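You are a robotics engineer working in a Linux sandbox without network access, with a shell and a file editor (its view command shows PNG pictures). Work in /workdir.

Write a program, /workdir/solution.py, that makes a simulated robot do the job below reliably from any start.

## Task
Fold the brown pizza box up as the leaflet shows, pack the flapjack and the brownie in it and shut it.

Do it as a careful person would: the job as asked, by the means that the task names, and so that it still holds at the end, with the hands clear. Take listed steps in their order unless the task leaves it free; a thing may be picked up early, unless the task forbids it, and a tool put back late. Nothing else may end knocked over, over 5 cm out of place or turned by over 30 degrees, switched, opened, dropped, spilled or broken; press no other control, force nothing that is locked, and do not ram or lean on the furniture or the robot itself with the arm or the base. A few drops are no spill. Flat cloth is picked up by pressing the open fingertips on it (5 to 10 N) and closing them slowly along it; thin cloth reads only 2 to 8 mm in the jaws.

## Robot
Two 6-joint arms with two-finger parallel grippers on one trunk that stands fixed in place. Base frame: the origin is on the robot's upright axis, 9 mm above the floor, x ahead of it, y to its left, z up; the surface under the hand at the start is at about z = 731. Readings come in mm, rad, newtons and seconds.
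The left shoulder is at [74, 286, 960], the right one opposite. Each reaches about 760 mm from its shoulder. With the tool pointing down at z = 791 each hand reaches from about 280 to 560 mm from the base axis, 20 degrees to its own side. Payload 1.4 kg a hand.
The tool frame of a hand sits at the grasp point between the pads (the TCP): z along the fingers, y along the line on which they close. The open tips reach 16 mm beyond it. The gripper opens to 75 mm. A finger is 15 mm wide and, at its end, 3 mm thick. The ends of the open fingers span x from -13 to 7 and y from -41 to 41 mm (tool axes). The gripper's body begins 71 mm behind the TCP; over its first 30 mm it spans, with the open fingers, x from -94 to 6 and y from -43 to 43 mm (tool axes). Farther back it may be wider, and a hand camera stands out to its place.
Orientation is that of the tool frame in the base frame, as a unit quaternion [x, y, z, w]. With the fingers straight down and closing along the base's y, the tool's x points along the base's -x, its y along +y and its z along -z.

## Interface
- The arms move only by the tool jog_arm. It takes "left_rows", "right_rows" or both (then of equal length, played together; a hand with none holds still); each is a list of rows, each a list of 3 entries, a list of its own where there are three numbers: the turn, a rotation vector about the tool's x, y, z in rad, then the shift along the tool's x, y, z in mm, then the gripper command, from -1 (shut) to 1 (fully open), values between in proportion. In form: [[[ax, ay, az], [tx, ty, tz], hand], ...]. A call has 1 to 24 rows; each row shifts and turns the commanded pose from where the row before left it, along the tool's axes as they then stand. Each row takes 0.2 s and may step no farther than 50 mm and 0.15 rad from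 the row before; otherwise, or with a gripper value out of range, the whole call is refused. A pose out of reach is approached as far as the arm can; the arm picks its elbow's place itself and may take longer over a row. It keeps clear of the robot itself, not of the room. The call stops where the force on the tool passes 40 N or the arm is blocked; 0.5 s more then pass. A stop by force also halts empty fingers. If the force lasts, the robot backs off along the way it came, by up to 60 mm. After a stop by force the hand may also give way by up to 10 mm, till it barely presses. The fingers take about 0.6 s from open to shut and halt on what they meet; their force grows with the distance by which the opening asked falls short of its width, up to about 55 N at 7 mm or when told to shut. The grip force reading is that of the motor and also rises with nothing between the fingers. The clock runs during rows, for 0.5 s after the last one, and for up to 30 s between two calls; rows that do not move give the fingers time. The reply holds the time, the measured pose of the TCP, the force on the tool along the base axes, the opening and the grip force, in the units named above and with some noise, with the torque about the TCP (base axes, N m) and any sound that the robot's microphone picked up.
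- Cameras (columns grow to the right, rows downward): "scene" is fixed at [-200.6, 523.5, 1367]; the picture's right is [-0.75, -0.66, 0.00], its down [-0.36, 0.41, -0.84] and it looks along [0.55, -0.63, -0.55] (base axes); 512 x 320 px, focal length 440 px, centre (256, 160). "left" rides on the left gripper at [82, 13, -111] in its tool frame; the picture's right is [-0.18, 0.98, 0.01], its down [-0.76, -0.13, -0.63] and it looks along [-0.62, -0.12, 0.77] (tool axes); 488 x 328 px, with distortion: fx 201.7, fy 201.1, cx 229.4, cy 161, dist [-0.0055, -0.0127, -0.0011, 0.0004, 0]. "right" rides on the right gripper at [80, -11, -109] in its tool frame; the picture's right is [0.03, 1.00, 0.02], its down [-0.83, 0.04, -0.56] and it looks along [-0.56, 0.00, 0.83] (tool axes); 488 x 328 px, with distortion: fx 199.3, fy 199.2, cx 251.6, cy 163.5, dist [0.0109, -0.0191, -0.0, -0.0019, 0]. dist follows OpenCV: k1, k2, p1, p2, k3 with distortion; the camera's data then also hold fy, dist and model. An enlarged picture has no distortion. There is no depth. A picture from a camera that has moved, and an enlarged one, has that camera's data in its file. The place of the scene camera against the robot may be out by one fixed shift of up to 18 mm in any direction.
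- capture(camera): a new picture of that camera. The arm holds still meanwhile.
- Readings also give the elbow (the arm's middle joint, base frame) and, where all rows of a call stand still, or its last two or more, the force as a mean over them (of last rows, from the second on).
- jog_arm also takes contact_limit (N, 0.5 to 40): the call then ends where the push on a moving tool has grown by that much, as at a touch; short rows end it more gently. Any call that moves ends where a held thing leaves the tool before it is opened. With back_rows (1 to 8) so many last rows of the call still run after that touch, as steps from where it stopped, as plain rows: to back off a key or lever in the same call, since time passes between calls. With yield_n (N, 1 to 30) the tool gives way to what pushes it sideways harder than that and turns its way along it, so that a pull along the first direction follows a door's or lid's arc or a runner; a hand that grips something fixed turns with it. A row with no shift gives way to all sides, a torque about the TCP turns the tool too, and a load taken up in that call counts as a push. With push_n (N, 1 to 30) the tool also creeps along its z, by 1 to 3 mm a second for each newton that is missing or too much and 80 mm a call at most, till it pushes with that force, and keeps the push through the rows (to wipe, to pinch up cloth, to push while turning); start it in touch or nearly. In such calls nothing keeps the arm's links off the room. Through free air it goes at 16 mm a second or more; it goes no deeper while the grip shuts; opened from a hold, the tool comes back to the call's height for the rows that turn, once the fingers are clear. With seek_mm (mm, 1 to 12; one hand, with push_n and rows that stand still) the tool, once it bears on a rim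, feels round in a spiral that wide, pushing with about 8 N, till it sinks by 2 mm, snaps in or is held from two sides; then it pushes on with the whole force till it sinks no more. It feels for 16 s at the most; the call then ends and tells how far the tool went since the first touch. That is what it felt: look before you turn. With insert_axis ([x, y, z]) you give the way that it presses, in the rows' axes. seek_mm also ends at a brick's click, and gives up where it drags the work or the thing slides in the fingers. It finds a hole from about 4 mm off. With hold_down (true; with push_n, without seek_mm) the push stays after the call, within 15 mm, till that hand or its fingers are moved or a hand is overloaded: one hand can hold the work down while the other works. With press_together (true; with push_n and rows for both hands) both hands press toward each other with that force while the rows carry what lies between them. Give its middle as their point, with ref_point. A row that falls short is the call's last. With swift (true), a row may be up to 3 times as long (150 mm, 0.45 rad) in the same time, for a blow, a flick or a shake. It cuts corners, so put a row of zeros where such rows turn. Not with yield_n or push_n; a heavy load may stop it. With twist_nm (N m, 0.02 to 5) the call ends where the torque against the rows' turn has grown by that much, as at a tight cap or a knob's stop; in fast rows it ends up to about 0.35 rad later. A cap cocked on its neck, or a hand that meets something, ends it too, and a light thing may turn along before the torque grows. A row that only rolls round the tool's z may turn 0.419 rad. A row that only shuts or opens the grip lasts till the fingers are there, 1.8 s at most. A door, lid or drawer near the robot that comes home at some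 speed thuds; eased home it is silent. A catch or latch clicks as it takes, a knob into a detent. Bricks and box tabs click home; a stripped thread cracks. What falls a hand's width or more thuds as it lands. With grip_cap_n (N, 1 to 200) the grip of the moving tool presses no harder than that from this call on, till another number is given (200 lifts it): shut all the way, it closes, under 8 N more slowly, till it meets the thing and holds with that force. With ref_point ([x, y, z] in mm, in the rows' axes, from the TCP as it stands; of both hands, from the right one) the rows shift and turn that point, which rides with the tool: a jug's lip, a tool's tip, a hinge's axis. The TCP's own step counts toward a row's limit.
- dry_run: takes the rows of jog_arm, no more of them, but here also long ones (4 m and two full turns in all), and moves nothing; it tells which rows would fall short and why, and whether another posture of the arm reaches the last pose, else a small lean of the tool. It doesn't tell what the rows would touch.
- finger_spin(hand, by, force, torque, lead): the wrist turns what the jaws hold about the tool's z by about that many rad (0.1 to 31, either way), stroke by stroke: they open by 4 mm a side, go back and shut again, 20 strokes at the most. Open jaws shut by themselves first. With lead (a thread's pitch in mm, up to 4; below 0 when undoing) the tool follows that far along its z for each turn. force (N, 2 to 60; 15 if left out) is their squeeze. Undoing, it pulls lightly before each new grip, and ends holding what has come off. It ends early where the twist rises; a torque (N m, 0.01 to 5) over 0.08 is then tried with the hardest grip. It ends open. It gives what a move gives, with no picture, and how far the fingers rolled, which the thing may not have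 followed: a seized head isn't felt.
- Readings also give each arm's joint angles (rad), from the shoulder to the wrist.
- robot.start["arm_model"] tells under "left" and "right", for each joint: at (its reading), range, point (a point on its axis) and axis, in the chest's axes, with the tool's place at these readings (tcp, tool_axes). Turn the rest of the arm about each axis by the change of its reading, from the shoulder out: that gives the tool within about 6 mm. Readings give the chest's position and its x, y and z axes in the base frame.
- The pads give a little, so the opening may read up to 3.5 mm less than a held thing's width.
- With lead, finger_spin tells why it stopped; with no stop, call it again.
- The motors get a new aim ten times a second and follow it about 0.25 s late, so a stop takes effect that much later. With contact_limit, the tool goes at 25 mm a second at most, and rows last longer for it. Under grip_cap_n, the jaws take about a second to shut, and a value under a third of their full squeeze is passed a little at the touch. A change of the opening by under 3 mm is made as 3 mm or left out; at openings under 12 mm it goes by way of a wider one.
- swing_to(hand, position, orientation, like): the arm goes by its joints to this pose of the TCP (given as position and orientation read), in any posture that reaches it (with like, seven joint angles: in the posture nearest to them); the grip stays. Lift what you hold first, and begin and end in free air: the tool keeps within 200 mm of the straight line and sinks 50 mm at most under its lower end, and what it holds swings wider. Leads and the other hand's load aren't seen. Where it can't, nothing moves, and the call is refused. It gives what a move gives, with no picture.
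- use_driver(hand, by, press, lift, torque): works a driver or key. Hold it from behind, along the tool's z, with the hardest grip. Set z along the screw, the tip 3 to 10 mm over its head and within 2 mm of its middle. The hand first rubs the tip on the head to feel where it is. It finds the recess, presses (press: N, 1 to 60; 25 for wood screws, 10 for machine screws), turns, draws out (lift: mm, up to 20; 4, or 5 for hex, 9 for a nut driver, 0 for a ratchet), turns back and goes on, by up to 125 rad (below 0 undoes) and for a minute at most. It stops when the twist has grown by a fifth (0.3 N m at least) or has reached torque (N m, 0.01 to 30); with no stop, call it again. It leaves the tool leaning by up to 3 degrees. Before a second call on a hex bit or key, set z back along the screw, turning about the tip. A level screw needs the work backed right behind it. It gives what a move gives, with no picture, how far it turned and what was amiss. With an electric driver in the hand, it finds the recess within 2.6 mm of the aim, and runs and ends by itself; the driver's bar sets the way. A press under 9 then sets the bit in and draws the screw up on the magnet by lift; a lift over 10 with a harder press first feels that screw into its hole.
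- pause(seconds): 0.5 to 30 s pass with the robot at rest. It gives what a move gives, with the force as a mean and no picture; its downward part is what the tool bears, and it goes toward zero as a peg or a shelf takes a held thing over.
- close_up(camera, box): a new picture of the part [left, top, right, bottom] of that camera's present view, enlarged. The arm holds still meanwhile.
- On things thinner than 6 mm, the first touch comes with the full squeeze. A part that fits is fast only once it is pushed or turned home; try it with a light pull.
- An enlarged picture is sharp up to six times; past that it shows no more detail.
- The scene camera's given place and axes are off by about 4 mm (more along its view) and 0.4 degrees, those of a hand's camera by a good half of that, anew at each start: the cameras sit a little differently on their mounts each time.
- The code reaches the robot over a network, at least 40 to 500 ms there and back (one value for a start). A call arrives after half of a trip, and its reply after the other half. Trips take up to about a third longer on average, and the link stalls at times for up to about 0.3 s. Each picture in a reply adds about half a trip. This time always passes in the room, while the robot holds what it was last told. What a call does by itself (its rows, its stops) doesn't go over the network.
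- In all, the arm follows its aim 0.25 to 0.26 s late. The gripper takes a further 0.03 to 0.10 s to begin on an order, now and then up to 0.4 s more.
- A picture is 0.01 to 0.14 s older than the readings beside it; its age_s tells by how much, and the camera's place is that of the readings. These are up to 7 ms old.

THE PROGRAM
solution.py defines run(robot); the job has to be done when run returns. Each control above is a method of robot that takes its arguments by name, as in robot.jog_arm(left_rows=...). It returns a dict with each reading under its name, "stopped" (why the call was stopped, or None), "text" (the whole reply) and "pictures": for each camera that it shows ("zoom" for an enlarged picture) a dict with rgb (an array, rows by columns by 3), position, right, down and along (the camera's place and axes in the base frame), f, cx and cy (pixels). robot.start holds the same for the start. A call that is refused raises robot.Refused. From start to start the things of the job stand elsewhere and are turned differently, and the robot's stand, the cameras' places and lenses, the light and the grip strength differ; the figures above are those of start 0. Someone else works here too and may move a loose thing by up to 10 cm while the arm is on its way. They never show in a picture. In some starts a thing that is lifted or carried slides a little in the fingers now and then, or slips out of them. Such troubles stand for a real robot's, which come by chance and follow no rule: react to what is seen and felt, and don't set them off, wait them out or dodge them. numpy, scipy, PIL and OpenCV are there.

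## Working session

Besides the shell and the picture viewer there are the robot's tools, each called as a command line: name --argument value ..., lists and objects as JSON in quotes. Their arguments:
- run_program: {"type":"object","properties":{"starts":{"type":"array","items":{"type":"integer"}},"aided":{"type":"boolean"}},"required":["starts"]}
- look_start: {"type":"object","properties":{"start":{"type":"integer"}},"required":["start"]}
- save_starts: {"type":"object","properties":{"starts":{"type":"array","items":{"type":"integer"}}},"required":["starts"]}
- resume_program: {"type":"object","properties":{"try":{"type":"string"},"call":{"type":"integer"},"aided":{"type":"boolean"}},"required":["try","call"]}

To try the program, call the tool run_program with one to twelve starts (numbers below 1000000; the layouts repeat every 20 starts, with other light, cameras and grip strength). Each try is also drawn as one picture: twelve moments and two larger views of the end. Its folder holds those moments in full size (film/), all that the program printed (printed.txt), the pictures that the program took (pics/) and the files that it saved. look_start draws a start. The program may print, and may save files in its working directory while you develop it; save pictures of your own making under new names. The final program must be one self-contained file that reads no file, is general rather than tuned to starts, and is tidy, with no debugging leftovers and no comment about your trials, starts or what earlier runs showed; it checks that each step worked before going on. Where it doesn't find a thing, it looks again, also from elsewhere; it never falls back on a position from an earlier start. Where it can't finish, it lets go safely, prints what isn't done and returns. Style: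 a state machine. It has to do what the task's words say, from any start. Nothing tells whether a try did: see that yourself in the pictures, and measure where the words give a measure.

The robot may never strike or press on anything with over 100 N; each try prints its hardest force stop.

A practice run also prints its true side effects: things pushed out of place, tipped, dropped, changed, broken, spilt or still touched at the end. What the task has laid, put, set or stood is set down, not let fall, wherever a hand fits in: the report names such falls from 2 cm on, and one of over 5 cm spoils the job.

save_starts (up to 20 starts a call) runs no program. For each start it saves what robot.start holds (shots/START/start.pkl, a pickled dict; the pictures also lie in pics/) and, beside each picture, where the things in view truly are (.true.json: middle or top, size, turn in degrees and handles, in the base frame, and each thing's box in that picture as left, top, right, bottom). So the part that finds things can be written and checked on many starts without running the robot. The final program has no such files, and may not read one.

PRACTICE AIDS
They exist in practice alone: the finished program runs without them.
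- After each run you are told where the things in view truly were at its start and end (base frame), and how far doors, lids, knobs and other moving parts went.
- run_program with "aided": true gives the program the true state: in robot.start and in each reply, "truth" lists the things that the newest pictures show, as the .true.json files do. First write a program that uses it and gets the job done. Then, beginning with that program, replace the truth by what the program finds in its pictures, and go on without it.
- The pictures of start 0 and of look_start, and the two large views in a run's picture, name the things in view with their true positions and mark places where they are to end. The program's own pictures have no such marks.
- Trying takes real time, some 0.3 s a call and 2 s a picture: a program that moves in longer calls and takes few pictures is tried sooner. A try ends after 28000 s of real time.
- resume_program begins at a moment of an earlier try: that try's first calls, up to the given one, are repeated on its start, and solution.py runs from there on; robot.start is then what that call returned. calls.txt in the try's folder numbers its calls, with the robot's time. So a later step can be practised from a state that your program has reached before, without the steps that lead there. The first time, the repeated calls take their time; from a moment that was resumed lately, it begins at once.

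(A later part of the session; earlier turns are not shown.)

run_program --starts '[41,42,44,67,53,55,56,58,59,69,72,61]' --aided true

```text
start 41: the program ran to its end; ended at 2307 s after 1613 calls; force stops 1, the hardest at 43 N; side effects: none; picture: runs/071_start41/film.png
truly, at the start (base frame, mm): brown pizza box middle [350.0, -151.0, 739.0], turned -157.0 degrees; flapjack middle [328.0, 160.0, 757.0], turned 92.0 degrees; brown pizza box inside top [350.0, -153.0, 740.0], turned -157.0 degrees; brownie middle [411.0, 185.0, 757.0], turned -68.0 degrees; tray bake board middle [363.0, 171.0, 742.0], turned -95.0 degrees; brown pizza box back wall middle [395.0, -258.0, 739.0], turned to -0.0 degrees (shut 90.0, open 0.0); brown pizza box right side middle [248.0, -194.0, 739.0], turned to 0.0 degrees (shut 90.0, open 0.0); brown pizza box inner wall middle [283.0, 6.0, 739.0], turned to 0.0 degrees (shut 90.0, open 0.0); brown pizza box right back ear middle [293.0, -300.0, 739.0], turned to 0.0 degrees (shut 90.0, open 0.0); brown pizza box wall top middle [294.0, -19.0, 739.0], turned to -0.0 degrees (shut 90.0, open 0.0); brown pizza box left front ear middle [405.0, 0.0, 739.0], turned to -0.0 degrees (shut 90.0, open 0.0); brown pizza box left side middle [452.0, -108.0, 739.0], turned to 0.0 degrees (shut 90.0, open 0.0); brown pizza box front wall middle [304.0, -44.0, 739.0], turned to -0.0 degrees (shut 90.0, open 0.0); brown pizza box left back ear middle [496.0, -214.0, 739.0], turned to 0.0 degrees (shut 90.0, open 0.0); brown pizza box right front ear middle [202.0, -86.0, 739.0], turned to -0.0 degrees (shut 90.0, open 0.0); brown pizza box lid middle [438.0, -359.0, 739.0], turned to 0.0 degrees (shut 90.0, open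 0.0)
truly, at the end (base frame, mm): brown pizza box middle [372.0, -26.0, 739.0], turned 180.0 degrees; brown pizza box inside top [372.0, -27.0, 740.0], turned 180.0 degrees; tray bake board middle [363.0, 171.0, 742.0], turned -95.0 degrees; brown pizza box back wall middle [371.0, -119.0, 763.0], turned to 87.1 degrees (shut 90.0, open 0.0); brown pizza box right back ear middle [312.0, -114.0, 763.0], turned to 89.3 degrees (shut 90.0, open 0.0); brown pizza box wall top middle [373.0, 63.0, 787.0], turned to 84.8 degrees (shut 90.0, open 0.0); brown pizza box front wall middle [373.0, 66.0, 763.0], turned to 89.4 degrees (shut 90.0, open 0.0); brown pizza box inner wall middle [373.0, 59.0, 764.0], turned to 94.3 degrees (shut 90.0, open 0.0); brown pizza box lid middle [372.0, -33.0, 793.0], turned to 89.1 degrees (shut 90.0, open 0.0); brown pizza box right lid wing middle [292.0, -28.0, 774.0], turned to 96.3 degrees (shut 90.0, open 0.0); brown pizza box right side middle [285.0, -25.0, 763.0], turned to 88.9 degrees (shut 90.0, open 0.0); brown pizza box left lid wing middle [452.0, -30.0, 774.0], turned to 96.8 degrees (shut 90.0, open 0.0); box leaflet middle [725.0, -442.0, 870.0], turned -96.0 degrees; brown pizza box left side middle [459.0, -26.0, 763.0], turned to 88.9 degrees (shut 90.0, open 0.0)
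truly, parts that move: brown pizza box back wall turns from 90 (shut) to 0 (open) degrees: -0 at the start, -0.2 to 90.5 on the way, 87.1 at the end; brown pizza box right side turns from 90 (shut) to 0 (open) degrees: 0 at the start, 0 to 137.3 on the way, 88.9 at the end; brown pizza box inner wall turns from 90 (shut) to 0 (open) degrees: 0 at the start, -0.1 to 122.3 on the way, 94.3 at the end; brown pizza box right back ear turns from 90 (shut) to 0 (open) degrees: 0 at the start, -6 to 139.8 on the way, 89.3 at the end; brown pizza box wall top turns from 90 (shut) to 0 (open) degrees: -0 at the start, -0 to 86.2 on the way, 84.8 at the end; brown pizza box left front ear turns from 90 (shut) to 0 (open) degrees: -0 at the start, -2.2 to 150.2 on the way, 89.6 at the end; brown pizza box left side turns from 90 (shut) to 0 (open) degrees: 0 at the start, 0 to 135.5 on the way, 88.9 at the end; brown pizza box front wall turns from 90 (shut) to 0 (open) degrees: -0 at the start, -0.1 to 93.5 on the way, 89.4 at the end
While trying to fold up the front wall: a move was cut short: stopped in row 12 (right hand): the force on the tool passed its limit at 43 N (the readings are from after the stop); the commanded pose is now the measured one
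The box is folded, packed and shut.

start 42: the program ran to its end; ended at 4333 s after 3363 calls; force stops 1, the hardest at 40 N; side effects: none; picture: runs/071_start42/film.png
truly, at the start (base frame, mm): brown pizza box middle [313.0, -177.0, 744.0], turned -175.0 degrees; flapjack middle [279.0, 183.0, 763.0], turned 91.0 degrees; brown pizza box inside top [313.0, -178.0, 745.0], turned -175.0 degrees; brownie middle [364.0, 166.0, 763.0], turned 86.0 degrees; brown pizza box front wall middle [303.0, -61.0, 744.0], turned to -0.0 degrees (shut 90.0, open 0.0); tray bake board middle [318.0, 190.0, 748.0], turned -97.0 degrees; brown pizza box right side middle [202.0, -186.0, 744.0], turned to 0.0 degrees (shut 90.0, open 0.0); brown pizza box wall top middle [300.0, -34.0, 744.0], turned to -0.0 degrees (shut 90.0, open 0.0); brown pizza box left side middle [423.0, -167.0, 744.0], turned to 0.0 degrees (shut 90.0, open 0.0); brown pizza box right front ear middle [192.0, -69.0, 744.0], turned to -0.0 degrees (shut 90.0, open 0.0); brown pizza box back wall middle [323.0, -292.0, 744.0], turned to -0.0 degrees (shut 90.0, open 0.0); brown pizza box inner wall middle [298.0, -7.0, 744.0], turned to 0.0 degrees (shut 90.0, open 0.0); brown pizza box left front ear middle [413.0, -50.0, 744.0], turned to -0.0 degrees (shut 90.0, open 0.0); brown pizza box right back ear middle [212.0, -301.0, 744.0], turned to 0.0 degrees (shut 90.0, open 0.0); brown pizza box left back ear middle [433.0, -282.0, 744.0], turned to 0.0 degrees (shut 90.0, open 0.0); brown pizza box lid middle [332.0, -402.0, 744.0], turned to 0.0 degrees (shut 90.0, open 0.0)
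truly, at the end (base frame, mm): brown pizza box middle [352.0, -90.0, 744.0], turned -165.0 degrees; flapjack middle [279.0, 183.0, 763.0], turned 91.0 degrees; brown pizza box inside top [352.0, -92.0, 746.0], turned -165.0 degrees; brownie middle [364.0, 166.0, 763.0], turned 86.0 degrees; brown pizza box right back ear middle [318.0, -194.0, 768.0], turned to 83.7 degrees (shut 90.0, open 0.0); brown pizza box right lid wing middle [322.0, -336.0, 758.0], turned to 48.3 degrees (shut 90.0, open 0.0); brown pizza box right side middle [268.0, -113.0, 768.0], turned to 89.0 degrees (shut 90.0, open 0.0); brown pizza box back wall middle [383.0, -202.0, 744.0], turned to -0.0 degrees (shut 90.0, open 0.0); brown pizza box lid middle [412.0, -308.0, 744.0], turned to 0.0 degrees (shut 90.0, open 0.0); brown pizza box left back ear middle [433.0, -161.0, 767.0], turned to 85.9 degrees (shut 90.0, open 0.0); brown pizza box left lid wing middle [490.0, -290.0, 763.0], turned to 96.7 degrees (shut 90.0, open 0.0); brown pizza box right front ear middle [273.0, -20.0, 769.0], turned to 89.6 degrees (shut 90.0, open 0.0); brown pizza box lid flap middle [440.0, -410.0, 744.0], turned to 0.1 degrees (shut 90.0, open 0.0); brown pizza box wall top middle [328.0, -5.0, 792.0], turned to 86.8 degrees (shut 90.0, open 0.0); brown pizza box left side middle [435.0, -67.0, 768.0], turned to 91.5 degrees (shut 90.0, open 0.0); brown pizza box inner wall middle [329.0, -8.0, 769.0], turned to 92.3 degrees (shut 90.0, open 0.0)
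truly, parts that move: brown pizza box front wall turns from 90 (shut) to 0 (open) degrees: -0 at the start, -0.4 to 93.7 on the way, 89.4 at the end; brown pizza box right side turns from 90 (shut) to 0 (open) degrees: 0 at the start, 0 to 135.6 on the way, 89 at the end; brown pizza box wall top turns from 90 (shut) to 0 (open) degrees: -0 at the start, -0.4 to 88.9 on the way, 86.8 at the end; brown pizza box left side turns from 90 (shut) to 0 (open) degrees: 0 at the start, 0 to 135 on the way, 91.5 at the end; brown pizza box right front ear turns from 90 (shut) to 0 (open) degrees: -0 at the start, -2.5 to 144.8 on the way, 89.6 at the end; brown pizza box back wall turns from 90 (shut) to 0 (open) degrees: -0 at the start, -4.3 to 0.2 on the way, -0 at the end; brown pizza box inner wall turns from 90 (shut) to 0 (open) degrees: 0 at the start, -0.1 to 121.4 on the way, 92.3 at the end; brown pizza box left front ear turns from 90 (shut) to 0 (open) degrees: -0 at the start, -1.5 to 146 on the way, 89.6 at the end
While trying to fold up the front wall: a move was cut short: stopped in row 4 (right hand): the force on the tool passed its limit at 40 N (the readings are from after the stop); the commanded pose is now the measured one

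start 44: the program ran to its end; ended at 2884 s after 1586 calls; force stops 0; side effects: none; picture: runs/071_start44/film.png
truly, at the start (base frame, mm): brown pizza box middle [326.0, -105.0, 747.0], turned -172.0 degrees; flapjack middle [279.0, 164.0, 765.0], turned 104.0 degrees; brown pizza box inside top [327.0, -107.0, 749.0], turned -172.0 degrees; brownie middle [369.0, 189.0, 765.0], turned 129.0 degrees; tray bake board middle [317.0, 191.0, 750.0], turned -80.0 degrees; brown pizza box right side middle [217.0, -120.0, 747.0], turned to 0.0 degrees (shut 90.0, open 0.0); brown pizza box front wall middle [310.0, 10.0, 747.0], turned to -0.0 degrees (shut 90.0, open 0.0); brown pizza box left side middle [436.0, -90.0, 747.0], turned to 0.0 degrees (shut 90.0, open 0.0); brown pizza box wall top middle [307.0, 37.0, 747.0], turned to -0.0 degrees (shut 90.0, open 0.0); brown pizza box back wall middle [342.0, -219.0, 747.0], turned to -0.0 degrees (shut 90.0, open 0.0); brown pizza box right front ear middle [201.0, -4.0, 747.0], turned to -0.0 degrees (shut 90.0, open 0.0); brown pizza box inner wall middle [303.0, 64.0, 747.0], turned to 0.0 degrees (shut 90.0, open 0.0); brown pizza box left front ear middle [420.0, 27.0, 747.0], turned to -0.0 degrees (shut 90.0, open 0.0); brown pizza box right back ear middle [233.0, -234.0, 747.0], turned to 0.0 degrees (shut 90.0, open 0.0); brown pizza box left back ear middle [452.0, -204.0, 747.0], turned to 0.0 degrees (shut 90.0, open 0.0); brown pizza box lid middle [358.0, -329.0, 747.0], turned to 0.0 degrees (shut 90.0, open 0.0)
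truly, at the end (base frame, mm): brown pizza box middle [369.0, -85.0, 747.0], turned -177.0 degrees; brown pizza box inside top [369.0, -87.0, 749.0], turned -177.0 degrees; brown pizza box right back ear middle [314.0, -177.0, 771.0], turned to 89.6 degrees (shut 90.0, open 0.0); brown pizza box back wall middle [374.0, -177.0, 771.0], turned to 90.0 degrees (shut 90.0, open 0.0); tray bake board middle [317.0, 191.0, 750.0], turned -80.0 degrees; brown pizza box lid middle [369.0, -90.0, 792.0], turned to 92.2 degrees (shut 90.0, open 0.0); brown pizza box right lid wing middle [288.0, -93.0, 773.0], turned to 94.2 degrees (shut 90.0, open 0.0); box leaflet middle [664.0, -407.0, 878.0], turned -93.0 degrees; brown pizza box right side middle [282.0, -90.0, 771.0], turned to 89.4 degrees (shut 90.0, open 0.0); brown pizza box left lid wing middle [449.0, -83.0, 773.0], turned to 93.3 degrees (shut 90.0, open 0.0); brown pizza box left side middle [455.0, -80.0, 771.0], turned to 89.4 degrees (shut 90.0, open 0.0); brown pizza box wall top middle [363.0, 3.0, 795.0], turned to 88.0 degrees (shut 90.0, open 0.0); brown pizza box front wall middle [363.0, 6.0, 771.0], turned to 89.4 degrees (shut 90.0, open 0.0); brown pizza box right front ear middle [306.0, 0.0, 772.0], turned to 89.6 degrees (shut 90.0, open 0.0); brown pizza box inner wall middle [364.0, -1.0, 772.0], turned to 91.2 degrees (shut 90.0, open 0.0)
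truly, parts that move: brown pizza box right side turns from 90 (shut) to 0 (open) degrees: 0 at the start, 0 to 136.2 on the way, 89.4 at the end; brown pizza box front wall turns from 90 (shut) to 0 (open) degrees: -0 at the start, -2.2 to 90.8 on the way, 89.4 at the end; brown pizza box left side turns from 90 (shut) to 0 (open) degrees: 0 at the start, 0 to 135.7 on the way, 89.4 at the end; brown pizza box wall top turns from 90 (shut) to 0 (open) degrees: -0 at the start, -0 to 89.6 on the way, 88 at the end; brown pizza box back wall turns from 90 (shut) to 0 (open) degrees: -0 at the start, -0.1 to 90.5 on the way, 90 at the end; brown pizza box right front ear turns from 90 (shut) to 0 (open) degrees: -0 at the start, -3.6 to 145.8 on the way, 89.6 at the end; brown pizza box inner wall turns from 90 (shut) to 0 (open) degrees: 0 at the start, -0.2 to 125.4 on the way, 91.2 at the end; brown pizza box left front ear turns from 90 (shut) to 0 (open) degrees: -0 at the start, -2.7 to 146.5 on the way, 89.6 at the end
While trying to pack the flapjack and the brownie: a move was cut short: stopped in row 9 (left hand): the held thing left the tool; the commanded pose is now the measured one
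The box is folded, packed and shut.

start 67: the program ran to its end; ended at 1510 s after 793 calls; force stops 0; side effects: apple tee was pushed out of place; bake box left side is still touched; apple tee is still touched; picture: runs/071_start67/film.png
truly, at the start (base frame, mm): brown pizza box middle [353.0, -199.0, 741.0], turned 154.0 degrees; flapjack middle [320.0, 155.0, 759.0], turned 88.0 degrees; brown pizza box inside top [352.0, -200.0, 743.0], turned 154.0 degrees; brownie middle [398.0, 92.0, 759.0], turned -120.0 degrees; tray bake board middle [370.0, 126.0, 744.0], turned -104.0 degrees; brown pizza box back wall middle [302.0, -303.0, 741.0], turned to 0.1 degrees (shut 90.0, open 0.0); brown pizza box right side middle [253.0, -151.0, 741.0], turned to -0.0 degrees (shut 90.0, open 0.0); brown pizza box left side middle [452.0, -247.0, 741.0], turned to 0.0 degrees (shut 90.0, open 0.0); brown pizza box front wall middle [403.0, -94.0, 742.0], turned to -0.1 degrees (shut 90.0, open 0.0); brown pizza box right back ear middle [203.0, -254.0, 741.0], turned to 0.1 degrees (shut 90.0, open 0.0); brown pizza box right front ear middle [304.0, -45.0, 742.0], turned to -0.0 degrees (shut 90.0, open 0.0); brown pizza box left back ear middle [402.0, -350.0, 741.0], turned to -0.0 degrees (shut 90.0, open 0.0); brown pizza box wall top middle [415.0, -70.0, 742.0], turned to -0.0 degrees (shut 90.0, open 0.0); brown pizza box inner wall middle [427.0, -46.0, 742.0], turned to -0.0 degrees (shut 90.0, open 0.0); brown pizza box left front ear middle [503.0, -141.0, 742.0], turned to 1.4 degrees (shut 90.0, open 0.0); brown pizza box lid middle [254.0, -402.0, 741.0], turned to 0.2 degrees (shut 90.0, open 0.0)
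truly, at the end (base frame, mm): brown pizza box middle [367.0, -196.0, 741.0], turned 179.0 degrees; flapjack middle [320.0, 155.0, 759.0], turned 88.0 degrees; brown pizza box inside top [367.0, -198.0, 742.0], turned 179.0 degrees; brownie middle [398.0, 92.0, 759.0], turned -120.0 degrees; brown pizza box left side middle [453.0, -197.0, 765.0], turned to 92.2 degrees (shut 90.0, open 0.0); yellow t-shirt middle [428.0, -121.0, 788.0], its own corners (two of the hem, then the upper outer ends) [[426.0, -134.0, 784.0], [484.0, -45.0, 754.0], [526.0, -155.0, 746.0], [367.0, -118.0, 746.0]], the middle of its top edge [461.0, -103.0, 872.0], 14% lying open; brown pizza box left back ear middle [424.0, -288.0, 764.0], turned to 83.6 degrees (shut 90.0, open 0.0); brown pizza box front wall middle [369.0, -89.0, 759.0], turned to 49.8 degrees (shut 90.0, open 0.0); brown pizza box back wall middle [365.0, -312.0, 741.0], turned to 0.0 degrees (shut 90.0, open 0.0); brown pizza box wall top middle [369.0, -71.0, 780.0], turned to 1.4 degrees (shut 90.0, open 0.0); brown pizza box inner wall middle [369.0, -70.0, 806.0], turned to 39.8 degrees (shut 90.0, open 0.0); brown pizza box right front ear middle [306.0, -103.0, 770.0], turned to 82.5 degrees (shut 90.0, open 0.0); brown pizza box right back ear middle [301.0, -285.0, 769.0], turned to 85.6 degrees (shut 90.0, open 0.0); brown pizza box right side middle [276.0, -195.0, 764.0], turned to 78.8 degrees (shut 90.0, open 0.0); brown pizza box left lid wing middle [464.0, -427.0, 741.0], turned to 0.1 degrees (shut 90.0, open 0.0); brown pizza box lid middle [364.0, -422.0, 741.0], turned to 0.0 degrees (shut 90.0, open 0.0)
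truly, parts that move: brown pizza box back wall turns from 90 (shut) to 0 (open) degrees: 0.1 at the start, -7.8 to 0.1 on the way, 0 at the end; brown pizza box right side turns from 90 (shut) to 0 (open) degrees: -0 at the start, -0 to 139.2 on the way, 78.8 at the end; brown pizza box left side turns from 90 (shut) to 0 (open) degrees: 0 at the start, 0 to 137.9 on the way, 92.2 at the end; brown pizza box front wall turns from 90 (shut) to 0 (open) degrees: -0.1 at the start, -0.1 to 93.1 on the way, 49.8 at the end; brown pizza box right back ear turns from 90 (shut) to 0 (open) degrees: 0.1 at the start, -9.8 to 149.9 on the way, 85.6 at the end; brown pizza box right front ear turns from 90 (shut) to 0 (open) degrees: -0 at the start, -9.8 to 143.3 on the way, 82.5 at the end; brown pizza box left back ear turns from 90 (shut) to 0 (open) degrees: -0 at the start, -7.1 to 143.6 on the way, 83.6 at the end; brown pizza box wall top turns from 90 (shut) to 0 (open) degrees: -0 at the start, -0.7 to 14 on the way, 1.4 at the end

start 53: the program ran to its end; ended at 2681 s after 1518 calls; force stops 0; side effects: none; picture: runs/071_start53/film.png
truly, at the start (base frame, mm): brown pizza box middle [447.0, -147.0, 751.0], turned 178.0 degrees; flapjack middle [472.0, 216.0, 770.0], turned -104.0 degrees; brown pizza box inside top [447.0, -149.0, 753.0], turned 178.0 degrees; brownie middle [554.0, 197.0, 770.0], turned 69.0 degrees; brown pizza box right lid wing middle [339.0, -374.0, 751.0], turned to 0.0 degrees (shut 90.0, open 0.0); brown pizza box lid flap middle [437.0, -479.0, 751.0], turned to 0.0 degrees (shut 90.0, open 0.0); brown pizza box lid middle [440.0, -373.0, 751.0], turned to 0.0 degrees (shut 90.0, open 0.0); brown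 pizza box right back ear middle [333.0, -259.0, 751.0], turned to 0.0 degrees (shut 90.0, open 0.0); brown pizza box back wall middle [443.0, -263.0, 751.0], turned to -0.0 degrees (shut 90.0, open 0.0); brown pizza box left lid wing middle [541.0, -379.0, 751.0], turned to 0.0 degrees (shut 90.0, open 0.0); brown pizza box right side middle [336.0, -144.0, 751.0], turned to 0.0 degrees (shut 90.0, open 0.0); brown pizza box left back ear middle [554.0, -265.0, 751.0], turned to 0.0 degrees (shut 90.0, open 0.0); tray bake board middle [508.0, 191.0, 755.0], turned -111.0 degrees
truly, at the end (base frame, mm): brown pizza box middle [380.0, -79.0, 751.0], turned -175.0 degrees; brown pizza box inside top [380.0, -81.0, 753.0], turned -175.0 degrees; brown pizza box right back ear middle [329.0, -173.0, 776.0], turned to 89.6 degrees (shut 90.0, open 0.0); brown pizza box back wall middle [388.0, -170.0, 776.0], turned to 90.0 degrees (shut 90.0, open 0.0); tray bake board middle [508.0, 191.0, 755.0], turned -111.0 degrees; brown pizza box lid middle [381.0, -84.0, 796.0], turned to 92.2 degrees (shut 90.0, open 0.0); brown pizza box right lid wing middle [300.0, -89.0, 777.0], turned to 94.8 degrees (shut 90.0, open 0.0); brown pizza box right side middle [294.0, -87.0, 776.0], turned to 89.4 degrees (shut 90.0, open 0.0); brown pizza box left side middle [467.0, -71.0, 776.0], turned to 89.4 degrees (shut 90.0, open 0.0); brown pizza box wall top middle [372.0, 9.0, 800.0], turned to 80.8 degrees (shut 90.0, open 0.0); brown pizza box front wall middle [372.0, 12.0, 776.0], turned to 89.5 degrees (shut 90.0, open 0.0); brown pizza box inner wall middle [373.0, 5.0, 777.0], turned to 98.2 degrees (shut 90.0, open 0.0); brown pizza box right front ear middle [315.0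, 4.0, 776.0], turned to 89.6 degrees (shut 90.0, open 0.0)
truly, parts that move: brown pizza box right lid wing turns from 90 (shut) to 0 (open) degrees: 0 at the start, 0 to 158.6 on the way, 94.8 at the end; brown pizza box lid flap turns from 90 (shut) to 0 (open) degrees: 0 at the start, 0 to 112.6 on the way, 88 at the end; brown pizza box lid turns from 90 (shut) to 0 (open) degrees: 0 at the start, -0.1 to 92.2 on the way, 92.2 at the end; brown pizza box right back ear turns from 90 (shut) to 0 (open) degrees: 0 at the start, -9.2 to 141.9 on the way, 89.6 at the end; brown pizza box back wall turns from 90 (shut) to 0 (open) degrees: -0 at the start, -4.4 to 90.5 on the way, 90 at the end; brown pizza box left lid wing turns from 90 (shut) to 0 (open) degrees: 0 at the start, 0 to 159.9 on the way, 95.5 at the end; brown pizza box right side turns from 90 (shut) to 0 (open) degrees: 0 at the start, 0 to 139 on the way, 89.4 at the end; brown pizza box left back ear turns from 90 (shut) to 0 (open) degrees: 0 at the start, -2.4 to 148 on the way, 89.6 at the end
The box is folded, packed and shut.

start 55: the program ran to its end; ended at 2553 s after 1658 calls; force stops 0; side effects: none; picture: runs/071_start55/film.png
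truly, at the start (base frame, mm): brown pizza box middle [356.0, -138.0, 732.0], turned 155.0 degrees; flapjack middle [303.0, 223.0, 751.0], turned 81.0 degrees; brown pizza box inside top [355.0, -140.0, 733.0], turned 155.0 degrees; brownie middle [392.0, 197.0, 751.0], turned 62.0 degrees; brown pizza box back wall middle [307.0, -243.0, 732.0], turned to -0.0 degrees (shut 90.0, open 0.0); brown pizza box left side middle [456.0, -185.0, 732.0], turned to 0.0 degrees (shut 90.0, open 0.0); brown pizza box left back ear middle [408.0, -289.0, 732.0], turned to 0.0 degrees (shut 90.0, open 0.0); tray bake board middle [344.0, 225.0, 736.0], turned -91.0 degrees; brown pizza box right side middle [255.0, -92.0, 732.0], turned to -0.0 degrees (shut 90.0, open 0.0); brown pizza box right back ear middle [207.0, -196.0, 732.0], turned to 0.0 degrees (shut 90.0, open 0.0); brown pizza box front wall middle [404.0, -33.0, 732.0], turned to -0.0 degrees (shut 90.0, open 0.0); brown pizza box right front ear middle [305.0, 15.0, 732.0], turned to -0.0 degrees (shut 90.0, open 0.0); brown pizza box lid middle [261.0, -343.0, 732.0], turned to 0.0 degrees (shut 90.0, open 0.0); brown pizza box left front ear middle [505.0, -78.0, 733.0], turned to 1.8 degrees (shut 90.0, open 0.0); brown pizza box wall top middle [416.0, -8.0, 732.0], turned to 0.0 degrees (shut 90.0, open 0.0); brown pizza box left lid wing middle [351.0, -389.0, 732.0], turned to 0.0 degrees (shut 90.0, open 0.0)
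truly, at the end (base frame, mm): brown pizza box middle [372.0, -62.0, 732.0], turned -173.0 degrees; brown pizza box inside top [372.0, -64.0, 733.0], turned -173.0 degrees; tray bake board middle [344.0, 225.0, 736.0], turned -91.0 degrees; brown pizza box right back ear middle [323.0, -157.0, 756.0], turned to 89.6 degrees (shut 90.0, open 0.0); brown pizza box back wall middle [383.0, -153.0, 756.0], turned to 89.9 degrees (shut 90.0, open 0.0); brown pizza box lid middle [372.0, -67.0, 778.0], turned to 91.6 degrees (shut 90.0, open 0.0); brown pizza box right lid wing middle [292.0, -75.0, 759.0], turned to 93.2 degrees (shut 90.0, open 0.0); brown pizza box right side middle [286.0, -73.0, 756.0], turned to 89.3 degrees (shut 90.0, open 0.0); box leaflet middle [678.0, -422.0, 863.0], turned -80.0 degrees; brown pizza box wall top middle [361.0, 26.0, 781.0], turned to 78.6 degrees (shut 90.0, open 0.0); brown pizza box left side middle [458.0, -52.0, 756.0], turned to 89.3 degrees (shut 90.0, open 0.0); brown pizza box front wall middle [361.0, 29.0, 756.0], turned to 89.5 degrees (shut 90.0, open 0.0); brown pizza box inner wall middle [361.0, 22.0, 758.0], turned to 100.4 degrees (shut 90.0, open 0.0); brown pizza box right front ear middle [304.0, 18.0, 756.0], turned to 89.6 degrees (shut 90.0, open 0.0)
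truly, parts that move: brown pizza box back wall turns from 90 (shut) to 0 (open) degrees: -0 at the start, -0.3 to 90.5 on the way, 89.9 at the end; brown pizza box left side turns from 90 (shut) to 0 (open) degrees: 0 at the start, 0 to 137.9 on the way, 89.3 at the end; brown pizza box left back ear turns from 90 (shut) to 0 (open) degrees: 0 at the start, -7.1 to 140.9 on the way, 89.6 at the end; brown pizza box right side turns from 90 (shut) to 0 (open) degrees: -0 at the start, -0 to 138.9 on the way, 89.3 at the end; brown pizza box right back ear turns from 90 (shut) to 0 (open) degrees: 0 at the start, -9.2 to 142.1 on the way, 89.6 at the end; brown pizza box front wall turns from 90 (shut) to 0 (open) degrees: -0 at the start, -1 to 92.1 on the way, 89.5 at the end; brown pizza box right front ear turns from 90 (shut) to 0 (open) degrees: -0 at the start, -9.2 to 144.6 on the way, 89.6 at the end; brown pizza box lid turns from 90 (shut) to 0 (open) degrees: 0 at the start, -0.1 to 91.6 on the way, 91.6 at the end
The box is folded, packed and shut.

start 56: the program ran to its end; ended at 2287 s after 1492 calls; force stops 0; side effects: none; picture: runs/071_start56/film.png
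truly, at the start (base frame, mm): brown pizza box middle [284.0, -178.0, 733.0], turned 167.0 degrees; flapjack middle [414.0, 131.0, 752.0], turned -102.0 degrees; brown pizza box inside top [284.0, -180.0, 734.0], turned 167.0 degrees; brownie middle [321.0, 139.0, 752.0], turned -93.0 degrees; brown pizza box front wall middle [309.0, -65.0, 733.0], turned to -0.0 degrees (shut 90.0, open 0.0); brown pizza box right front ear middle [202.0, -40.0, 733.0], turned to -0.0 degrees (shut 90.0, open 0.0); brown pizza box wall top middle [315.0, -39.0, 733.0], turned to -0.0 degrees (shut 90.0, open 0.0); brown pizza box right side middle [176.0, -154.0, 733.0], turned to 0.0 degrees (shut 90.0, open 0.0); brown pizza box inner wall middle [321.0, -12.0, 733.0], turned to 0.0 degrees (shut 90.0, open 0.0); brown pizza box left front ear middle [418.0, -88.0, 733.0], turned to -0.0 degrees (shut 90.0, open 0.0); brown pizza box left side middle [392.0, -202.0, 733.0], turned to 0.0 degrees (shut 90.0, open 0.0); brown pizza box back wall middle [259.0, -291.0, 733.0], turned to -0.0 degrees (shut 90.0, open 0.0); brown pizza box right back ear middle [151.0, -267.0, 733.0], turned to 0.0 degrees (shut 90.0, open 0.0); tray bake board middle [368.0, 113.0, 737.0], turned -95.0 degrees; brown pizza box left back ear middle [367.0, -315.0, 733.0], turned to 0.0 degrees (shut 90.0, open 0.0); brown pizza box lid middle [235.0, -399.0, 733.0], turned to 0.0 degrees (shut 90.0, open 0.0)
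truly, at the end (base frame, mm): brown pizza box middle [369.0, -96.0, 733.0], turned -177.0 degrees; brown pizza box inside top [369.0, -98.0, 734.0], turned -177.0 degrees; brown pizza box right back ear middle [314.0, -187.0, 757.0], turned to 89.5 degrees (shut 90.0, open 0.0); brown pizza box back wall middle [374.0, -189.0, 757.0], turned to 87.5 degrees (shut 90.0, open 0.0); brown pizza box lid middle [370.0, -103.0, 778.0], turned to 94.6 degrees (shut 90.0, open 0.0); brown pizza box right lid wing middle [290.0, -105.0, 759.0], turned to 97.5 degrees (shut 90.0, open 0.0); tray bake board middle [368.0, 113.0, 737.0], turned -95.0 degrees; brown pizza box right side middle [283.0, -100.0, 757.0], turned to 89.6 degrees (shut 90.0, open 0.0); brown pizza box left side middle [456.0, -92.0, 757.0], turned to 89.6 degrees (shut 90.0, open 0.0); box leaflet middle [655.0, -558.0, 864.0], turned -106.0 degrees; brown pizza box wall top middle [365.0, -8.0, 781.0], turned to 86.3 degrees (shut 90.0, open 0.0); brown pizza box inner wall middle [365.0, -12.0, 758.0], turned to 92.8 degrees (shut 90.0, open 0.0); brown pizza box front wall middle [365.0, -5.0, 757.0], turned to 89.4 degrees (shut 90.0, open 0.0); yellow t-shirt middle [621.0, -125.0, 763.0], its own corners (two of the hem, then the upper outer ends) [[541.0, -123.0, 733.0], [614.0, -120.0, 733.0], [662.0, -227.0, 732.0], [572.0, -44.0, 732.0]], the middle of its top edge [702.0, -154.0, 736.0], 21% lying open
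truly, parts that move: brown pizza box front wall turns from 90 (shut) to 0 (open) degrees: -0 at the start, -0.3 to 91.1 on the way, 89.4 at the end; brown pizza box right front ear turns from 90 (shut) to 0 (open) degrees: -0 at the start, -12.9 to 145.6 on the way, 89.6 at the end; brown pizza box wall top turns from 90 (shut) to 0 (open) degrees: -0 at the start, -0 to 87.3 on the way, 86.3 at the end; brown pizza box right side turns from 90 (shut) to 0 (open) degrees: 0 at the start, 0 to 140.7 on the way, 89.6 at the end; brown pizza box inner wall turns from 90 (shut) to 0 (open) degrees: 0 at the start, 0 to 124.7 on the way, 92.8 at the end; brown pizza box left front ear turns from 90 (shut) to 0 (open) degrees: -0 at the start, -7.9 to 146.9 on the way, 89.6 at the end; brown pizza box left side turns from 90 (shut) to 0 (open) degrees: 0 at the start, 0 to 138.3 on the way, 89.6 at the end; brown pizza box back wall turns from 90 (shut) to 0 (open) degrees: -0 at the start, -0.4 to 90.5 on the way, 87.5 at the end
The box is folded, packed and shut.

start 58: the program ran to its end; ended at 2682 s after 1936 calls; force stops 0; side effects: none; picture: runs/071_start58/film.png
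truly, at the start (base frame, mm): brown pizza box middle [278.0, -179.0, 736.0], turned 163.0 degrees; flapjack middle [317.0, 106.0, 754.0], turned 102.0 degrees; brown pizza box inside top [278.0, -181.0, 737.0], turned 163.0 degrees; brownie middle [402.0, 126.0, 754.0], turned -57.0 degrees; brown pizza box front wall middle [312.0, -68.0, 736.0], turned to -0.0 degrees (shut 90.0, open 0.0); brown pizza box wall top middle [320.0, -42.0, 736.0], turned to -0.0 degrees (shut 90.0, open 0.0); brown pizza box left side middle [384.0, -211.0, 736.0], turned to 0.0 degrees (shut 90.0, open 0.0); brown pizza box left front ear middle [418.0, -99.0, 736.0], turned to -0.0 degrees (shut 90.0, open 0.0); brown pizza box inner wall middle [328.0, -16.0, 736.0], turned to 0.0 degrees (shut 90.0, open 0.0); brown pizza box right side middle [172.0, -147.0, 736.0], turned to 0.0 degrees (shut 90.0, open 0.0); brown pizza box right front ear middle [207.0, -35.0, 736.0], turned to -0.0 degrees (shut 90.0, open 0.0); brown pizza box back wall middle [244.0, -290.0, 736.0], turned to -0.0 degrees (shut 90.0, open 0.0); brown pizza box left back ear middle [350.0, -322.0, 736.0], turned to 0.0 degrees (shut 90.0, open 0.0); brown pizza box right back ear middle [139.0, -257.0, 736.0], turned to 0.0 degrees (shut 90.0, open 0.0); brown pizza box lid middle [212.0, -396.0, 736.0], turned to 0.0 degrees (shut 90.0, open 0.0); yellow t-shirt middle [598.0, -107.0, 766.0], its own corners (two of the hem, then the upper outer ends) [[519.0, -105.0, 736.0], [591.0, -102.0, 736.0], [639.0, -209.0, 735.0], [550.0, -26.0, 735.0]], the middle of its top edge [680.0, -136.0, 739.0], 21% lying open
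truly, at the end (base frame, mm): brown pizza box middle [371.0, -71.0, 736.0], turned -175.0 degrees; brown pizza box inside top [371.0, -73.0, 737.0], turned -175.0 degrees; brown pizza box right back ear middle [319.0, -164.0, 760.0], turned to 89.6 degrees (shut 90.0, open 0.0); brown pizza box back wall middle [379.0, -163.0, 760.0], turned to 87.5 degrees (shut 90.0, open 0.0); box leaflet middle [576.0, -528.0, 867.0], turned -110.0 degrees; tray bake board middle [354.0, 131.0, 739.0], turned -82.0 degrees; brown pizza box lid middle [372.0, -78.0, 780.0], turned to 94.6 degrees (shut 90.0, open 0.0); brown pizza box right lid wing middle [292.0, -82.0, 762.0], turned to 96.6 degrees (shut 90.0, open 0.0); brown pizza box right side middle [285.0, -78.0, 760.0], turned to 89.6 degrees (shut 90.0, open 0.0); brown pizza box left side middle [457.0, -64.0, 760.0], turned to 89.6 degrees (shut 90.0, open 0.0); brown pizza box wall top middle [364.0, 17.0, 784.0], turned to 82.8 degrees (shut 90.0, open 0.0); brown pizza box front wall middle [363.0, 20.0, 760.0], turned to 89.4 degrees (shut 90.0, open 0.0); brown pizza box inner wall middle [364.0, 13.0, 761.0], turned to 96.3 degrees (shut 90.0, open 0.0); yellow t-shirt middle [598.0, -107.0, 766.0], its own corners (two of the hem, then the upper outer ends) [[519.0, -105.0, 736.0], [591.0, -102.0, 736.0], [639.0, -209.0, 735.0], [550.0, -26.0, 735.0]], the middle of its top edge [680.0, -136.0, 739.0], 21% lying open; brown pizza box lid flap middle [364.0, 9.0, 757.0], turned to 85.1 degrees (shut 90.0, open 0.0)
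truly, parts that move: brown pizza box front wall turns from 90 (shut) to 0 (open) degrees: -0 at the start, -1.5 to 90.7 on the way, 89.4 at the end; brown pizza box wall top turns from 90 (shut) to 0 (open) degrees: -0 at the start, -0 to 83.1 on the way, 82.8 at the end; brown pizza box left side turns from 90 (shut) to 0 (open) degrees: 0 at the start, 0 to 140.7 on the way, 89.6 at the end; brown pizza box left front ear turns from 90 (shut) to 0 (open) degrees: -0 at the start, -13 to 146.1 on the way, 89.6 at the end; brown pizza box inner wall turns from 90 (shut) to 0 (open) degrees: 0 at the start, 0 to 124.2 on the way, 96.3 at the end; brown pizza box right side turns from 90 (shut) to 0 (open) degrees: 0 at the start, 0 to 143.9 on the way, 89.6 at the end; brown pizza box right front ear turns from 90 (shut) to 0 (open) degrees: -0 at the start, -22 to 145.3 on the way, 89.6 at the end; brown pizza box back wall turns from 90 (shut) to 0 (open) degrees: -0 at the start, -7.7 to 90.5 on the way, 87.5 at the end
The box is folded, packed and shut.

start 59: the program ran to its end; ended at 2129 s after 1423 calls; force stops 0; side effects: none; picture: runs/071_start59/film.png
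truly, at the start (base frame, mm): brown pizza box middle [298.0, -139.0, 747.0], turned 141.0 degrees; flapjack middle [379.0, 190.0, 766.0], turned 98.0 degrees; brown pizza box inside top [297.0, -140.0, 749.0], turned 141.0 degrees; brownie middle [294.0, 164.0, 766.0], turned -88.0 degrees; tray bake board middle [337.0, 176.0, 751.0], turned -85.0 degrees; brown pizza box front wall middle [371.0, -49.0, 747.0], turned to -0.0 degrees (shut 90.0, open 0.0); brown pizza box wall top middle [389.0, -27.0, 747.0], turned to -0.0 degrees (shut 90.0, open 0.0); brown pizza box right side middle [212.0, -69.0, 747.0], turned to 0.0 degrees (shut 90.0, open 0.0); brown pizza box right front ear middle [287.0, 22.0, 747.0], turned to -0.0 degrees (shut 90.0, open 0.0); brown pizza box inner wall middle [406.0, -7.0, 747.0], turned to 0.0 degrees (shut 90.0, open 0.0); brown pizza box left side middle [384.0, -208.0, 747.0], turned to -0.0 degrees (shut 90.0, open 0.0); brown pizza box left front ear middle [458.0, -117.0, 747.0], turned to -0.0 degrees (shut 90.0, open 0.0); brown pizza box back wall middle [225.0, -229.0, 747.0], turned to -0.0 degrees (shut 90.0, open 0.0); brown pizza box right back ear middle [140.0, -158.0, 747.0], turned to 0.0 degrees (shut 90.0, open 0.0); brown pizza box left back ear middle [312.0, -298.0, 747.0], turned to 0.0 degrees (shut 90.0, open 0.0); brown pizza box lid middle [156.0, -314.0, 747.0], turned to -0.0 degrees (shut 90.0, open 0.0)
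truly, at the end (base frame, mm): brown pizza box middle [372.0, -77.0, 747.0], turned -170.0 degrees; flapjack middle [405.0, -56.0, 759.0], turned 106.0 degrees; brown pizza box inside top [372.0, -78.0, 749.0], turned -170.0 degrees; brownie middle [326.0, -69.0, 759.0], turned -82.0 degrees; brown pizza box lid flap middle [389.0, -170.0, 961.0], turned to 59.1 degrees (shut 90.0, open 0.0); brown pizza box right lid wing middle [313.0, -191.0, 868.0], turned to 101.5 degrees (shut 90.0, open 0.0); brown pizza box lid middle [394.0, -195.0, 866.0], turned to 52.4 degrees (shut 90.0, open 0.0); brown pizza box left lid wing middle [467.0, -162.0, 868.0], turned to 101.4 degrees (shut 90.0, open 0.0); brown pizza box right back ear middle [330.0, -175.0, 770.0], turned to 88.0 degrees (shut 90.0, open 0.0); brown pizza box back wall middle [392.0, -184.0, 764.0], turned to 42.3 degrees (shut 90.0, open 0.0); tray bake board middle [337.0, 176.0, 751.0], turned -85.0 degrees; box leaflet middle [623.0, -452.0, 878.0], turned -96.0 degrees; brown pizza box left back ear middle [446.0, -154.0, 770.0], turned to 88.0 degrees (shut 90.0, open 0.0); brown pizza box right side middle [287.0, -92.0, 771.0], turned to 91.6 degrees (shut 90.0, open 0.0); brown pizza box left side middle [456.0, -61.0, 771.0], turned to 91.6 degrees (shut 90.0, open 0.0); brown pizza box wall top middle [356.0, 10.0, 796.0], turned to 84.0 degrees (shut 90.0, open 0.0)
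truly, parts that move: brown pizza box front wall turns from 90 (shut) to 0 (open) degrees: -0 at the start, -0.1 to 91.1 on the way, 89.4 at the end; brown pizza box wall top turns from 90 (shut) to 0 (open) degrees: -0 at the start, -0 to 85.3 on the way, 84 at the end; brown pizza box right side turns from 90 (shut) to 0 (open) degrees: 0 at the start, 0 to 142.6 on the way, 91.6 at the end; brown pizza box right front ear turns from 90 (shut) to 0 (open) degrees: -0 at the start, -18.6 to 143.6 on the way, 89.6 at the end; brown pizza box inner wall turns from 90 (shut) to 0 (open) degrees: 0 at the start, -0.1 to 121.7 on the way, 95.1 at the end; brown pizza box left side turns from 90 (shut) to 0 (open) degrees: -0 at the start, -0 to 139.2 on the way, 91.6 at the end; brown pizza box left front ear turns from 90 (shut) to 0 (open) degrees: -0 at the start, -9.8 to 147.5 on the way, 89.6 at the end; brown pizza box back wall turns from 90 (shut) to 0 (open) degrees: -0 at the start, -6.5 to 83.1 on the way, 42.3 at the end
The box is folded, packed and shut.

start 69: the program ran to its end; ended at 2618 s after 1632 calls; force stops 0; side effects: none; picture: runs/071_start69/film.png
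truly, at the start (base frame, mm): brown pizza box middle [367.0, -165.0, 742.0], turned 173.0 degrees; flapjack middle [423.0, 169.0, 761.0], turned 75.0 degrees; brown pizza box inside top [367.0, -167.0, 744.0], turned 173.0 degrees; brownie middle [338.0, 215.0, 761.0], turned -106.0 degrees; brown pizza box back wall middle [353.0, -280.0, 742.0], turned to -0.0 degrees (shut 90.0, open 0.0); brown pizza box right side middle [257.0, -151.0, 742.0], turned to 0.0 degrees (shut 90.0, open 0.0); brown pizza box right back ear middle [243.0, -265.0, 742.0], turned to 0.0 degrees (shut 90.0, open 0.0); brown pizza box left side middle [477.0, -179.0, 742.0], turned to 0.0 degrees (shut 90.0, open 0.0); brown pizza box left back ear middle [462.0, -293.0, 742.0], turned to 0.0 degrees (shut 90.0, open 0.0); brown pizza box front wall middle [382.0, -50.0, 742.0], turned to -0.0 degrees (shut 90.0, open 0.0); brown pizza box right front ear middle [272.0, -35.0, 742.0], turned to -0.0 degrees (shut 90.0, open 0.0); brown pizza box wall top middle [385.0, -23.0, 742.0], turned to -0.0 degrees (shut 90.0, open 0.0); brown pizza box lid middle [339.0, -389.0, 742.0], turned to 0.0 degrees (shut 90.0, open 0.0); brown pizza box right lid wing middle [239.0, -380.0, 742.0], turned to 0.0 degrees (shut 90.0, open 0.0); brown pizza box left front ear middle [492.0, -62.0, 742.0], turned to -0.0 degrees (shut 90.0, open 0.0); brown pizza box inner wall middle [388.0, 4.0, 742.0], turned to 0.0 degrees (shut 90.0, open 0.0)
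truly, at the end (base frame, mm): brown pizza box middle [372.0, -98.0, 742.0], turned -176.0 degrees; brown pizza box inside top [372.0, -100.0, 744.0], turned -176.0 degrees; brown pizza box right back ear middle [318.0, -190.0, 767.0], turned to 89.6 degrees (shut 90.0, open 0.0); brown pizza box back wall middle [378.0, -190.0, 767.0], turned to 87.6 degrees (shut 90.0, open 0.0); tray bake board middle [384.0, 174.0, 746.0], turned -115.0 degrees; brown pizza box lid middle [372.0, -105.0, 787.0], turned to 94.4 degrees (shut 90.0, open 0.0); brown pizza box right lid wing middle [293.0, -108.0, 769.0], turned to 98.0 degrees (shut 90.0, open 0.0); brown pizza box right side middle [285.0, -104.0, 767.0], turned to 89.5 degrees (shut 90.0, open 0.0); brown pizza box left side middle [458.0, -92.0, 767.0], turned to 89.5 degrees (shut 90.0, open 0.0); box leaflet middle [683.0, -459.0, 874.0], turned -87.0 degrees; brown pizza box wall top middle [366.0, -10.0, 791.0], turned to 84.9 degrees (shut 90.0, open 0.0); brown pizza box inner wall middle [366.0, -13.0, 767.0], turned to 94.2 degrees (shut 90.0, open 0.0); brown pizza box right front ear middle [308.0, -14.0, 767.0], turned to 89.6 degrees (shut 90.0, open 0.0); brown pizza box front wall middle [365.0, -6.0, 767.0], turned to 89.4 degrees (shut 90.0, open 0.0)
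truly, parts that move: brown pizza box back wall turns from 90 (shut) to 0 (open) degrees: -0 at the start, -6.4 to 90.5 on the way, 87.6 at the end; brown pizza box right side turns from 90 (shut) to 0 (open) degrees: 0 at the start, 0 to 139.3 on the way, 89.5 at the end; brown pizza box right back ear turns from 90 (shut) to 0 (open) degrees: 0 at the start, -10.1 to 147.3 on the way, 89.6 at the end; brown pizza box left side turns from 90 (shut) to 0 (open) degrees: 0 at the start, 0 to 136.1 on the way, 89.5 at the end; brown pizza box left back ear turns from 90 (shut) to 0 (open) degrees: 0 at the start, -3.3 to 143.7 on the way, 89.5 at the end; brown pizza box front wall turns from 90 (shut) to 0 (open) degrees: -0 at the start, -0.5 to 91 on the way, 89.4 at the end; brown pizza box right front ear turns from 90 (shut) to 0 (open) degrees: -0 at the start, -10.1 to 144 on the way, 89.6 at the end; brown pizza box wall top turns from 90 (shut) to 0 (open) degrees: -0 at the start, -0 to 85.7 on the way, 84.9 at the end
The box is folded, packed and shut.

start 72: the program ran to its end; ended at 2275 s after 1497 calls; force stops 1, the hardest at 46 N; side effects: none; picture: runs/071_start72/film.png
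truly, at the start (base frame, mm): brown pizza box middle [305.0, -173.0, 737.0], turned -164.0 degrees; flapjack middle [314.0, 243.0, 756.0], turned 129.0 degrees; brown pizza box inside top [305.0, -174.0, 738.0], turned -164.0 degrees; brownie middle [237.0, 198.0, 756.0], turned 112.0 degrees; brown pizza box front wall middle [272.0, -62.0, 737.0], turned to -0.0 degrees (shut 90.0, open 0.0); brown pizza box left front ear middle [378.0, -29.0, 737.0], turned to -0.0 degrees (shut 90.0, open 0.0); brown pizza box wall top middle [265.0, -35.0, 737.0], turned to -0.0 degrees (shut 90.0, open 0.0); brown pizza box inner wall middle [257.0, -9.0, 737.0], turned to 0.0 degrees (shut 90.0, open 0.0); brown pizza box left side middle [411.0, -142.0, 737.0], turned to 0.0 degrees (shut 90.0, open 0.0); brown pizza box right front ear middle [166.0, -91.0, 737.0], turned to -0.0 degrees (shut 90.0, open 0.0); brown pizza box right side middle [199.0, -204.0, 737.0], turned to 0.0 degrees (shut 90.0, open 0.0); brown pizza box back wall middle [337.0, -284.0, 737.0], turned to -0.0 degrees (shut 90.0, open 0.0); brown pizza box left back ear middle [443.0, -253.0, 737.0], turned to 0.0 degrees (shut 90.0, open 0.0); tray bake board middle [274.0, 238.0, 741.0], turned -54.0 degrees; brown pizza box right back ear middle [231.0, -314.0, 737.0], turned to 0.0 degrees (shut 90.0, open 0.0); yellow t-shirt middle [599.0, -9.0, 767.0], its own corners (two of the hem, then the upper outer ends) [[521.0, -20.0, 737.0], [592.0, -6.0, 737.0], [656.0, -103.0, 737.0], [538.0, 63.0, 737.0]], the middle of its top edge [684.0, -25.0, 740.0], 21% lying open
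truly, at the end (base frame, mm): brown pizza box middle [365.0, -32.0, 737.0], turned -171.0 degrees; brown pizza box inside top [365.0, -34.0, 738.0], turned -171.0 degrees; tray bake board middle [274.0, 238.0, 741.0], turned -54.0 degrees; brown pizza box right back ear middle [320.0, -129.0, 761.0], turned to 89.4 degrees (shut 90.0, open 0.0); brown pizza box back wall middle [379.0, -124.0, 761.0], turned to 87.6 degrees (shut 90.0, open 0.0); box leaflet middle [677.0, -414.0, 868.0], turned -81.0 degrees; brown pizza box wall top middle [351.0, 55.0, 785.0], turned to 89.6 degrees (shut 90.0, open 0.0); brown pizza box inner wall middle [352.0, 52.0, 761.0], turned to 89.6 degrees (shut 90.0, open 0.0); brown pizza box lid middle [366.0, -39.0, 782.0], turned to 94.6 degrees (shut 90.0, open 0.0); brown pizza box right lid wing middle [288.0, -49.0, 763.0], turned to 100.8 degrees (shut 90.0, open 0.0); brown pizza box right side middle [279.0, -45.0, 761.0], turned to 89.5 degrees (shut 90.0, open 0.0); brown pizza box left side middle [451.0, -19.0, 761.0], turned to 90.0 degrees (shut 90.0, open 0.0)
truly, parts that move: brown pizza box front wall turns from 90 (shut) to 0 (open) degrees: -0 at the start, -0.1 to 94.3 on the way, 89.4 at the end; brown pizza box left front ear turns from 90 (shut) to 0 (open) degrees: -0 at the start, -3.4 to 146 on the way, 89.6 at the end; brown pizza box wall top turns from 90 (shut) to 0 (open) degrees: -0 at the start, -0.1 to 90.5 on the way, 89.6 at the end; brown pizza box inner wall turns from 90 (shut) to 0 (open) degrees: 0 at the start, 0 to 110.9 on the way, 89.6 at the end; brown pizza box left side turns from 90 (shut) to 0 (open) degrees: 0 at the start, 0 to 136.1 on the way, 90 at the end; brown pizza box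 right front ear turns from 90 (shut) to 0 (open) degrees: -0 at the start, -1.1 to 144.1 on the way, 89.6 at the end; brown pizza box right side turns from 90 (shut) to 0 (open) degrees: 0 at the start, 0 to 134.8 on the way, 89.5 at the end; brown pizza box back wall turns from 90 (shut) to 0 (open) degrees: -0 at the start, -0.3 to 90.5 on the way, 87.6 at the end
While trying to fold up the front wall: a move was cut short: stopped in row 11 (right hand): the force on the tool passed its limit at 46 N (the readings are from after the stop); the commanded pose is now the measured one
While trying to fold up the lid's wings and flap: the hands have no room to work
The box is folded, packed and shut.

start 61: the program ran to its end; ended at 2383 s after 1550 calls; force stops 0; side effects: none; picture: runs/071_start61/film.png
truly, at the start (base frame, mm): brown pizza box middle [350.0, -151.0, 739.0], turned -157.0 degrees; flapjack middle [328.0, 160.0, 757.0], turned 92.0 degrees; brown pizza box inside top [350.0, -153.0, 740.0], turned -157.0 degrees; brownie middle [411.0, 185.0, 757.0], turned -68.0 degrees; brown pizza box back wall middle [395.0, -258.0, 739.0], turned to -0.0 degrees (shut 90.0, open 0.0); brown pizza box right side middle [248.0, -194.0, 739.0], turned to 0.0 degrees (shut 90.0, open 0.0); brown pizza box left side middle [452.0, -108.0, 739.0], turned to 0.0 degrees (shut 90.0, open 0.0); tray bake board middle [363.0, 171.0, 742.0], turned -95.0 degrees; brown pizza box right back ear middle [293.0, -300.0, 739.0], turned to 0.0 degrees (shut 90.0, open 0.0); brown pizza box front wall middle [304.0, -44.0, 739.0], turned to -0.0 degrees (shut 90.0, open 0.0); brown pizza box left back ear middle [496.0, -214.0, 739.0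], turned to 0.0 degrees (shut 90.0, open 0.0); brown pizza box wall top middle [294.0, -19.0, 739.0], turned to -0.0 degrees (shut 90.0, open 0.0); brown pizza box inner wall middle [283.0, 6.0, 739.0], turned to 0.0 degrees (shut 90.0, open 0.0); brown pizza box right front ear middle [202.0, -86.0, 739.0], turned to -0.0 degrees (shut 90.0, open 0.0); brown pizza box left front ear middle [405.0, 0.0, 739.0], turned to -0.0 degrees (shut 90.0, open 0.0); brown pizza box lid middle [438.0, -359.0, 739.0], turned to 0.0 degrees (shut 90.0, open 0.0)
truly, at the end (base frame, mm): brown pizza box middle [369.0, -52.0, 739.0], turned 175.0 degrees; brown pizza box inside top [369.0, -53.0, 740.0], turned 175.0 degrees; tray bake board middle [363.0, 171.0, 742.0], turned -95.0 degrees; brown pizza box back wall middle [361.0, -143.0, 763.0], turned to 89.9 degrees (shut 90.0, open 0.0); brown pizza box right back ear middle [302.0, -134.0, 763.0], turned to 89.6 degrees (shut 90.0, open 0.0); brown pizza box lid middle [369.0, -57.0, 784.0], turned to 92.3 degrees (shut 90.0, open 0.0); brown pizza box wall top middle [377.0, 37.0, 787.0], turned to 81.2 degrees (shut 90.0, open 0.0); brown pizza box right front ear middle [320.0, 42.0, 763.0], turned to 89.6 degrees (shut 90.0, open 0.0); brown pizza box front wall middle [377.0, 40.0, 763.0], turned to 89.5 degrees (shut 90.0, open 0.0); brown pizza box right lid wing middle [288.0, -47.0, 765.0], turned to 93.1 degrees (shut 90.0, open 0.0); brown pizza box inner wall middle [376.0, 33.0, 764.0], turned to 97.9 degrees (shut 90.0, open 0.0); brown pizza box right side middle [283.0, -44.0, 763.0], turned to 89.4 degrees (shut 90.0, open 0.0); brown pizza box left side middle [455.0, -59.0, 763.0], turned to 89.4 degrees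 (shut 90.0, open 0.0); box leaflet middle [725.0, -442.0, 870.0], turned -96.0 degrees
truly, parts that move: brown pizza box back wall turns from 90 (shut) to 0 (open) degrees: -0 at the start, -0.4 to 90.5 on the way, 89.9 at the end; brown pizza box right side turns from 90 (shut) to 0 (open) degrees: 0 at the start, 0 to 140.3 on the way, 89.4 at the end; brown pizza box left side turns from 90 (shut) to 0 (open) degrees: 0 at the start, 0 to 135.8 on the way, 89.4 at the end; brown pizza box right back ear turns from 90 (shut) to 0 (open) degrees: 0 at the start, -12.2 to 139.2 on the way, 89.6 at the end; brown pizza box front wall turns from 90 (shut) to 0 (open) degrees: -0 at the start, -1.3 to 91.2 on the way, 89.5 at the end; brown pizza box left back ear turns from 90 (shut) to 0 (open) degrees: 0 at the start, -2.7 to 140.5 on the way, 89.6 at the end; brown pizza box wall top turns from 90 (shut) to 0 (open) degrees: -0 at the start, -2.7 to 82.5 on the way, 81.2 at the end; brown pizza box inner wall turns from 90 (shut) to 0 (open) degrees: 0 at the start, -0.2 to 125.1 on the way, 97.9 at the end
The box is folded, packed and shut.
```

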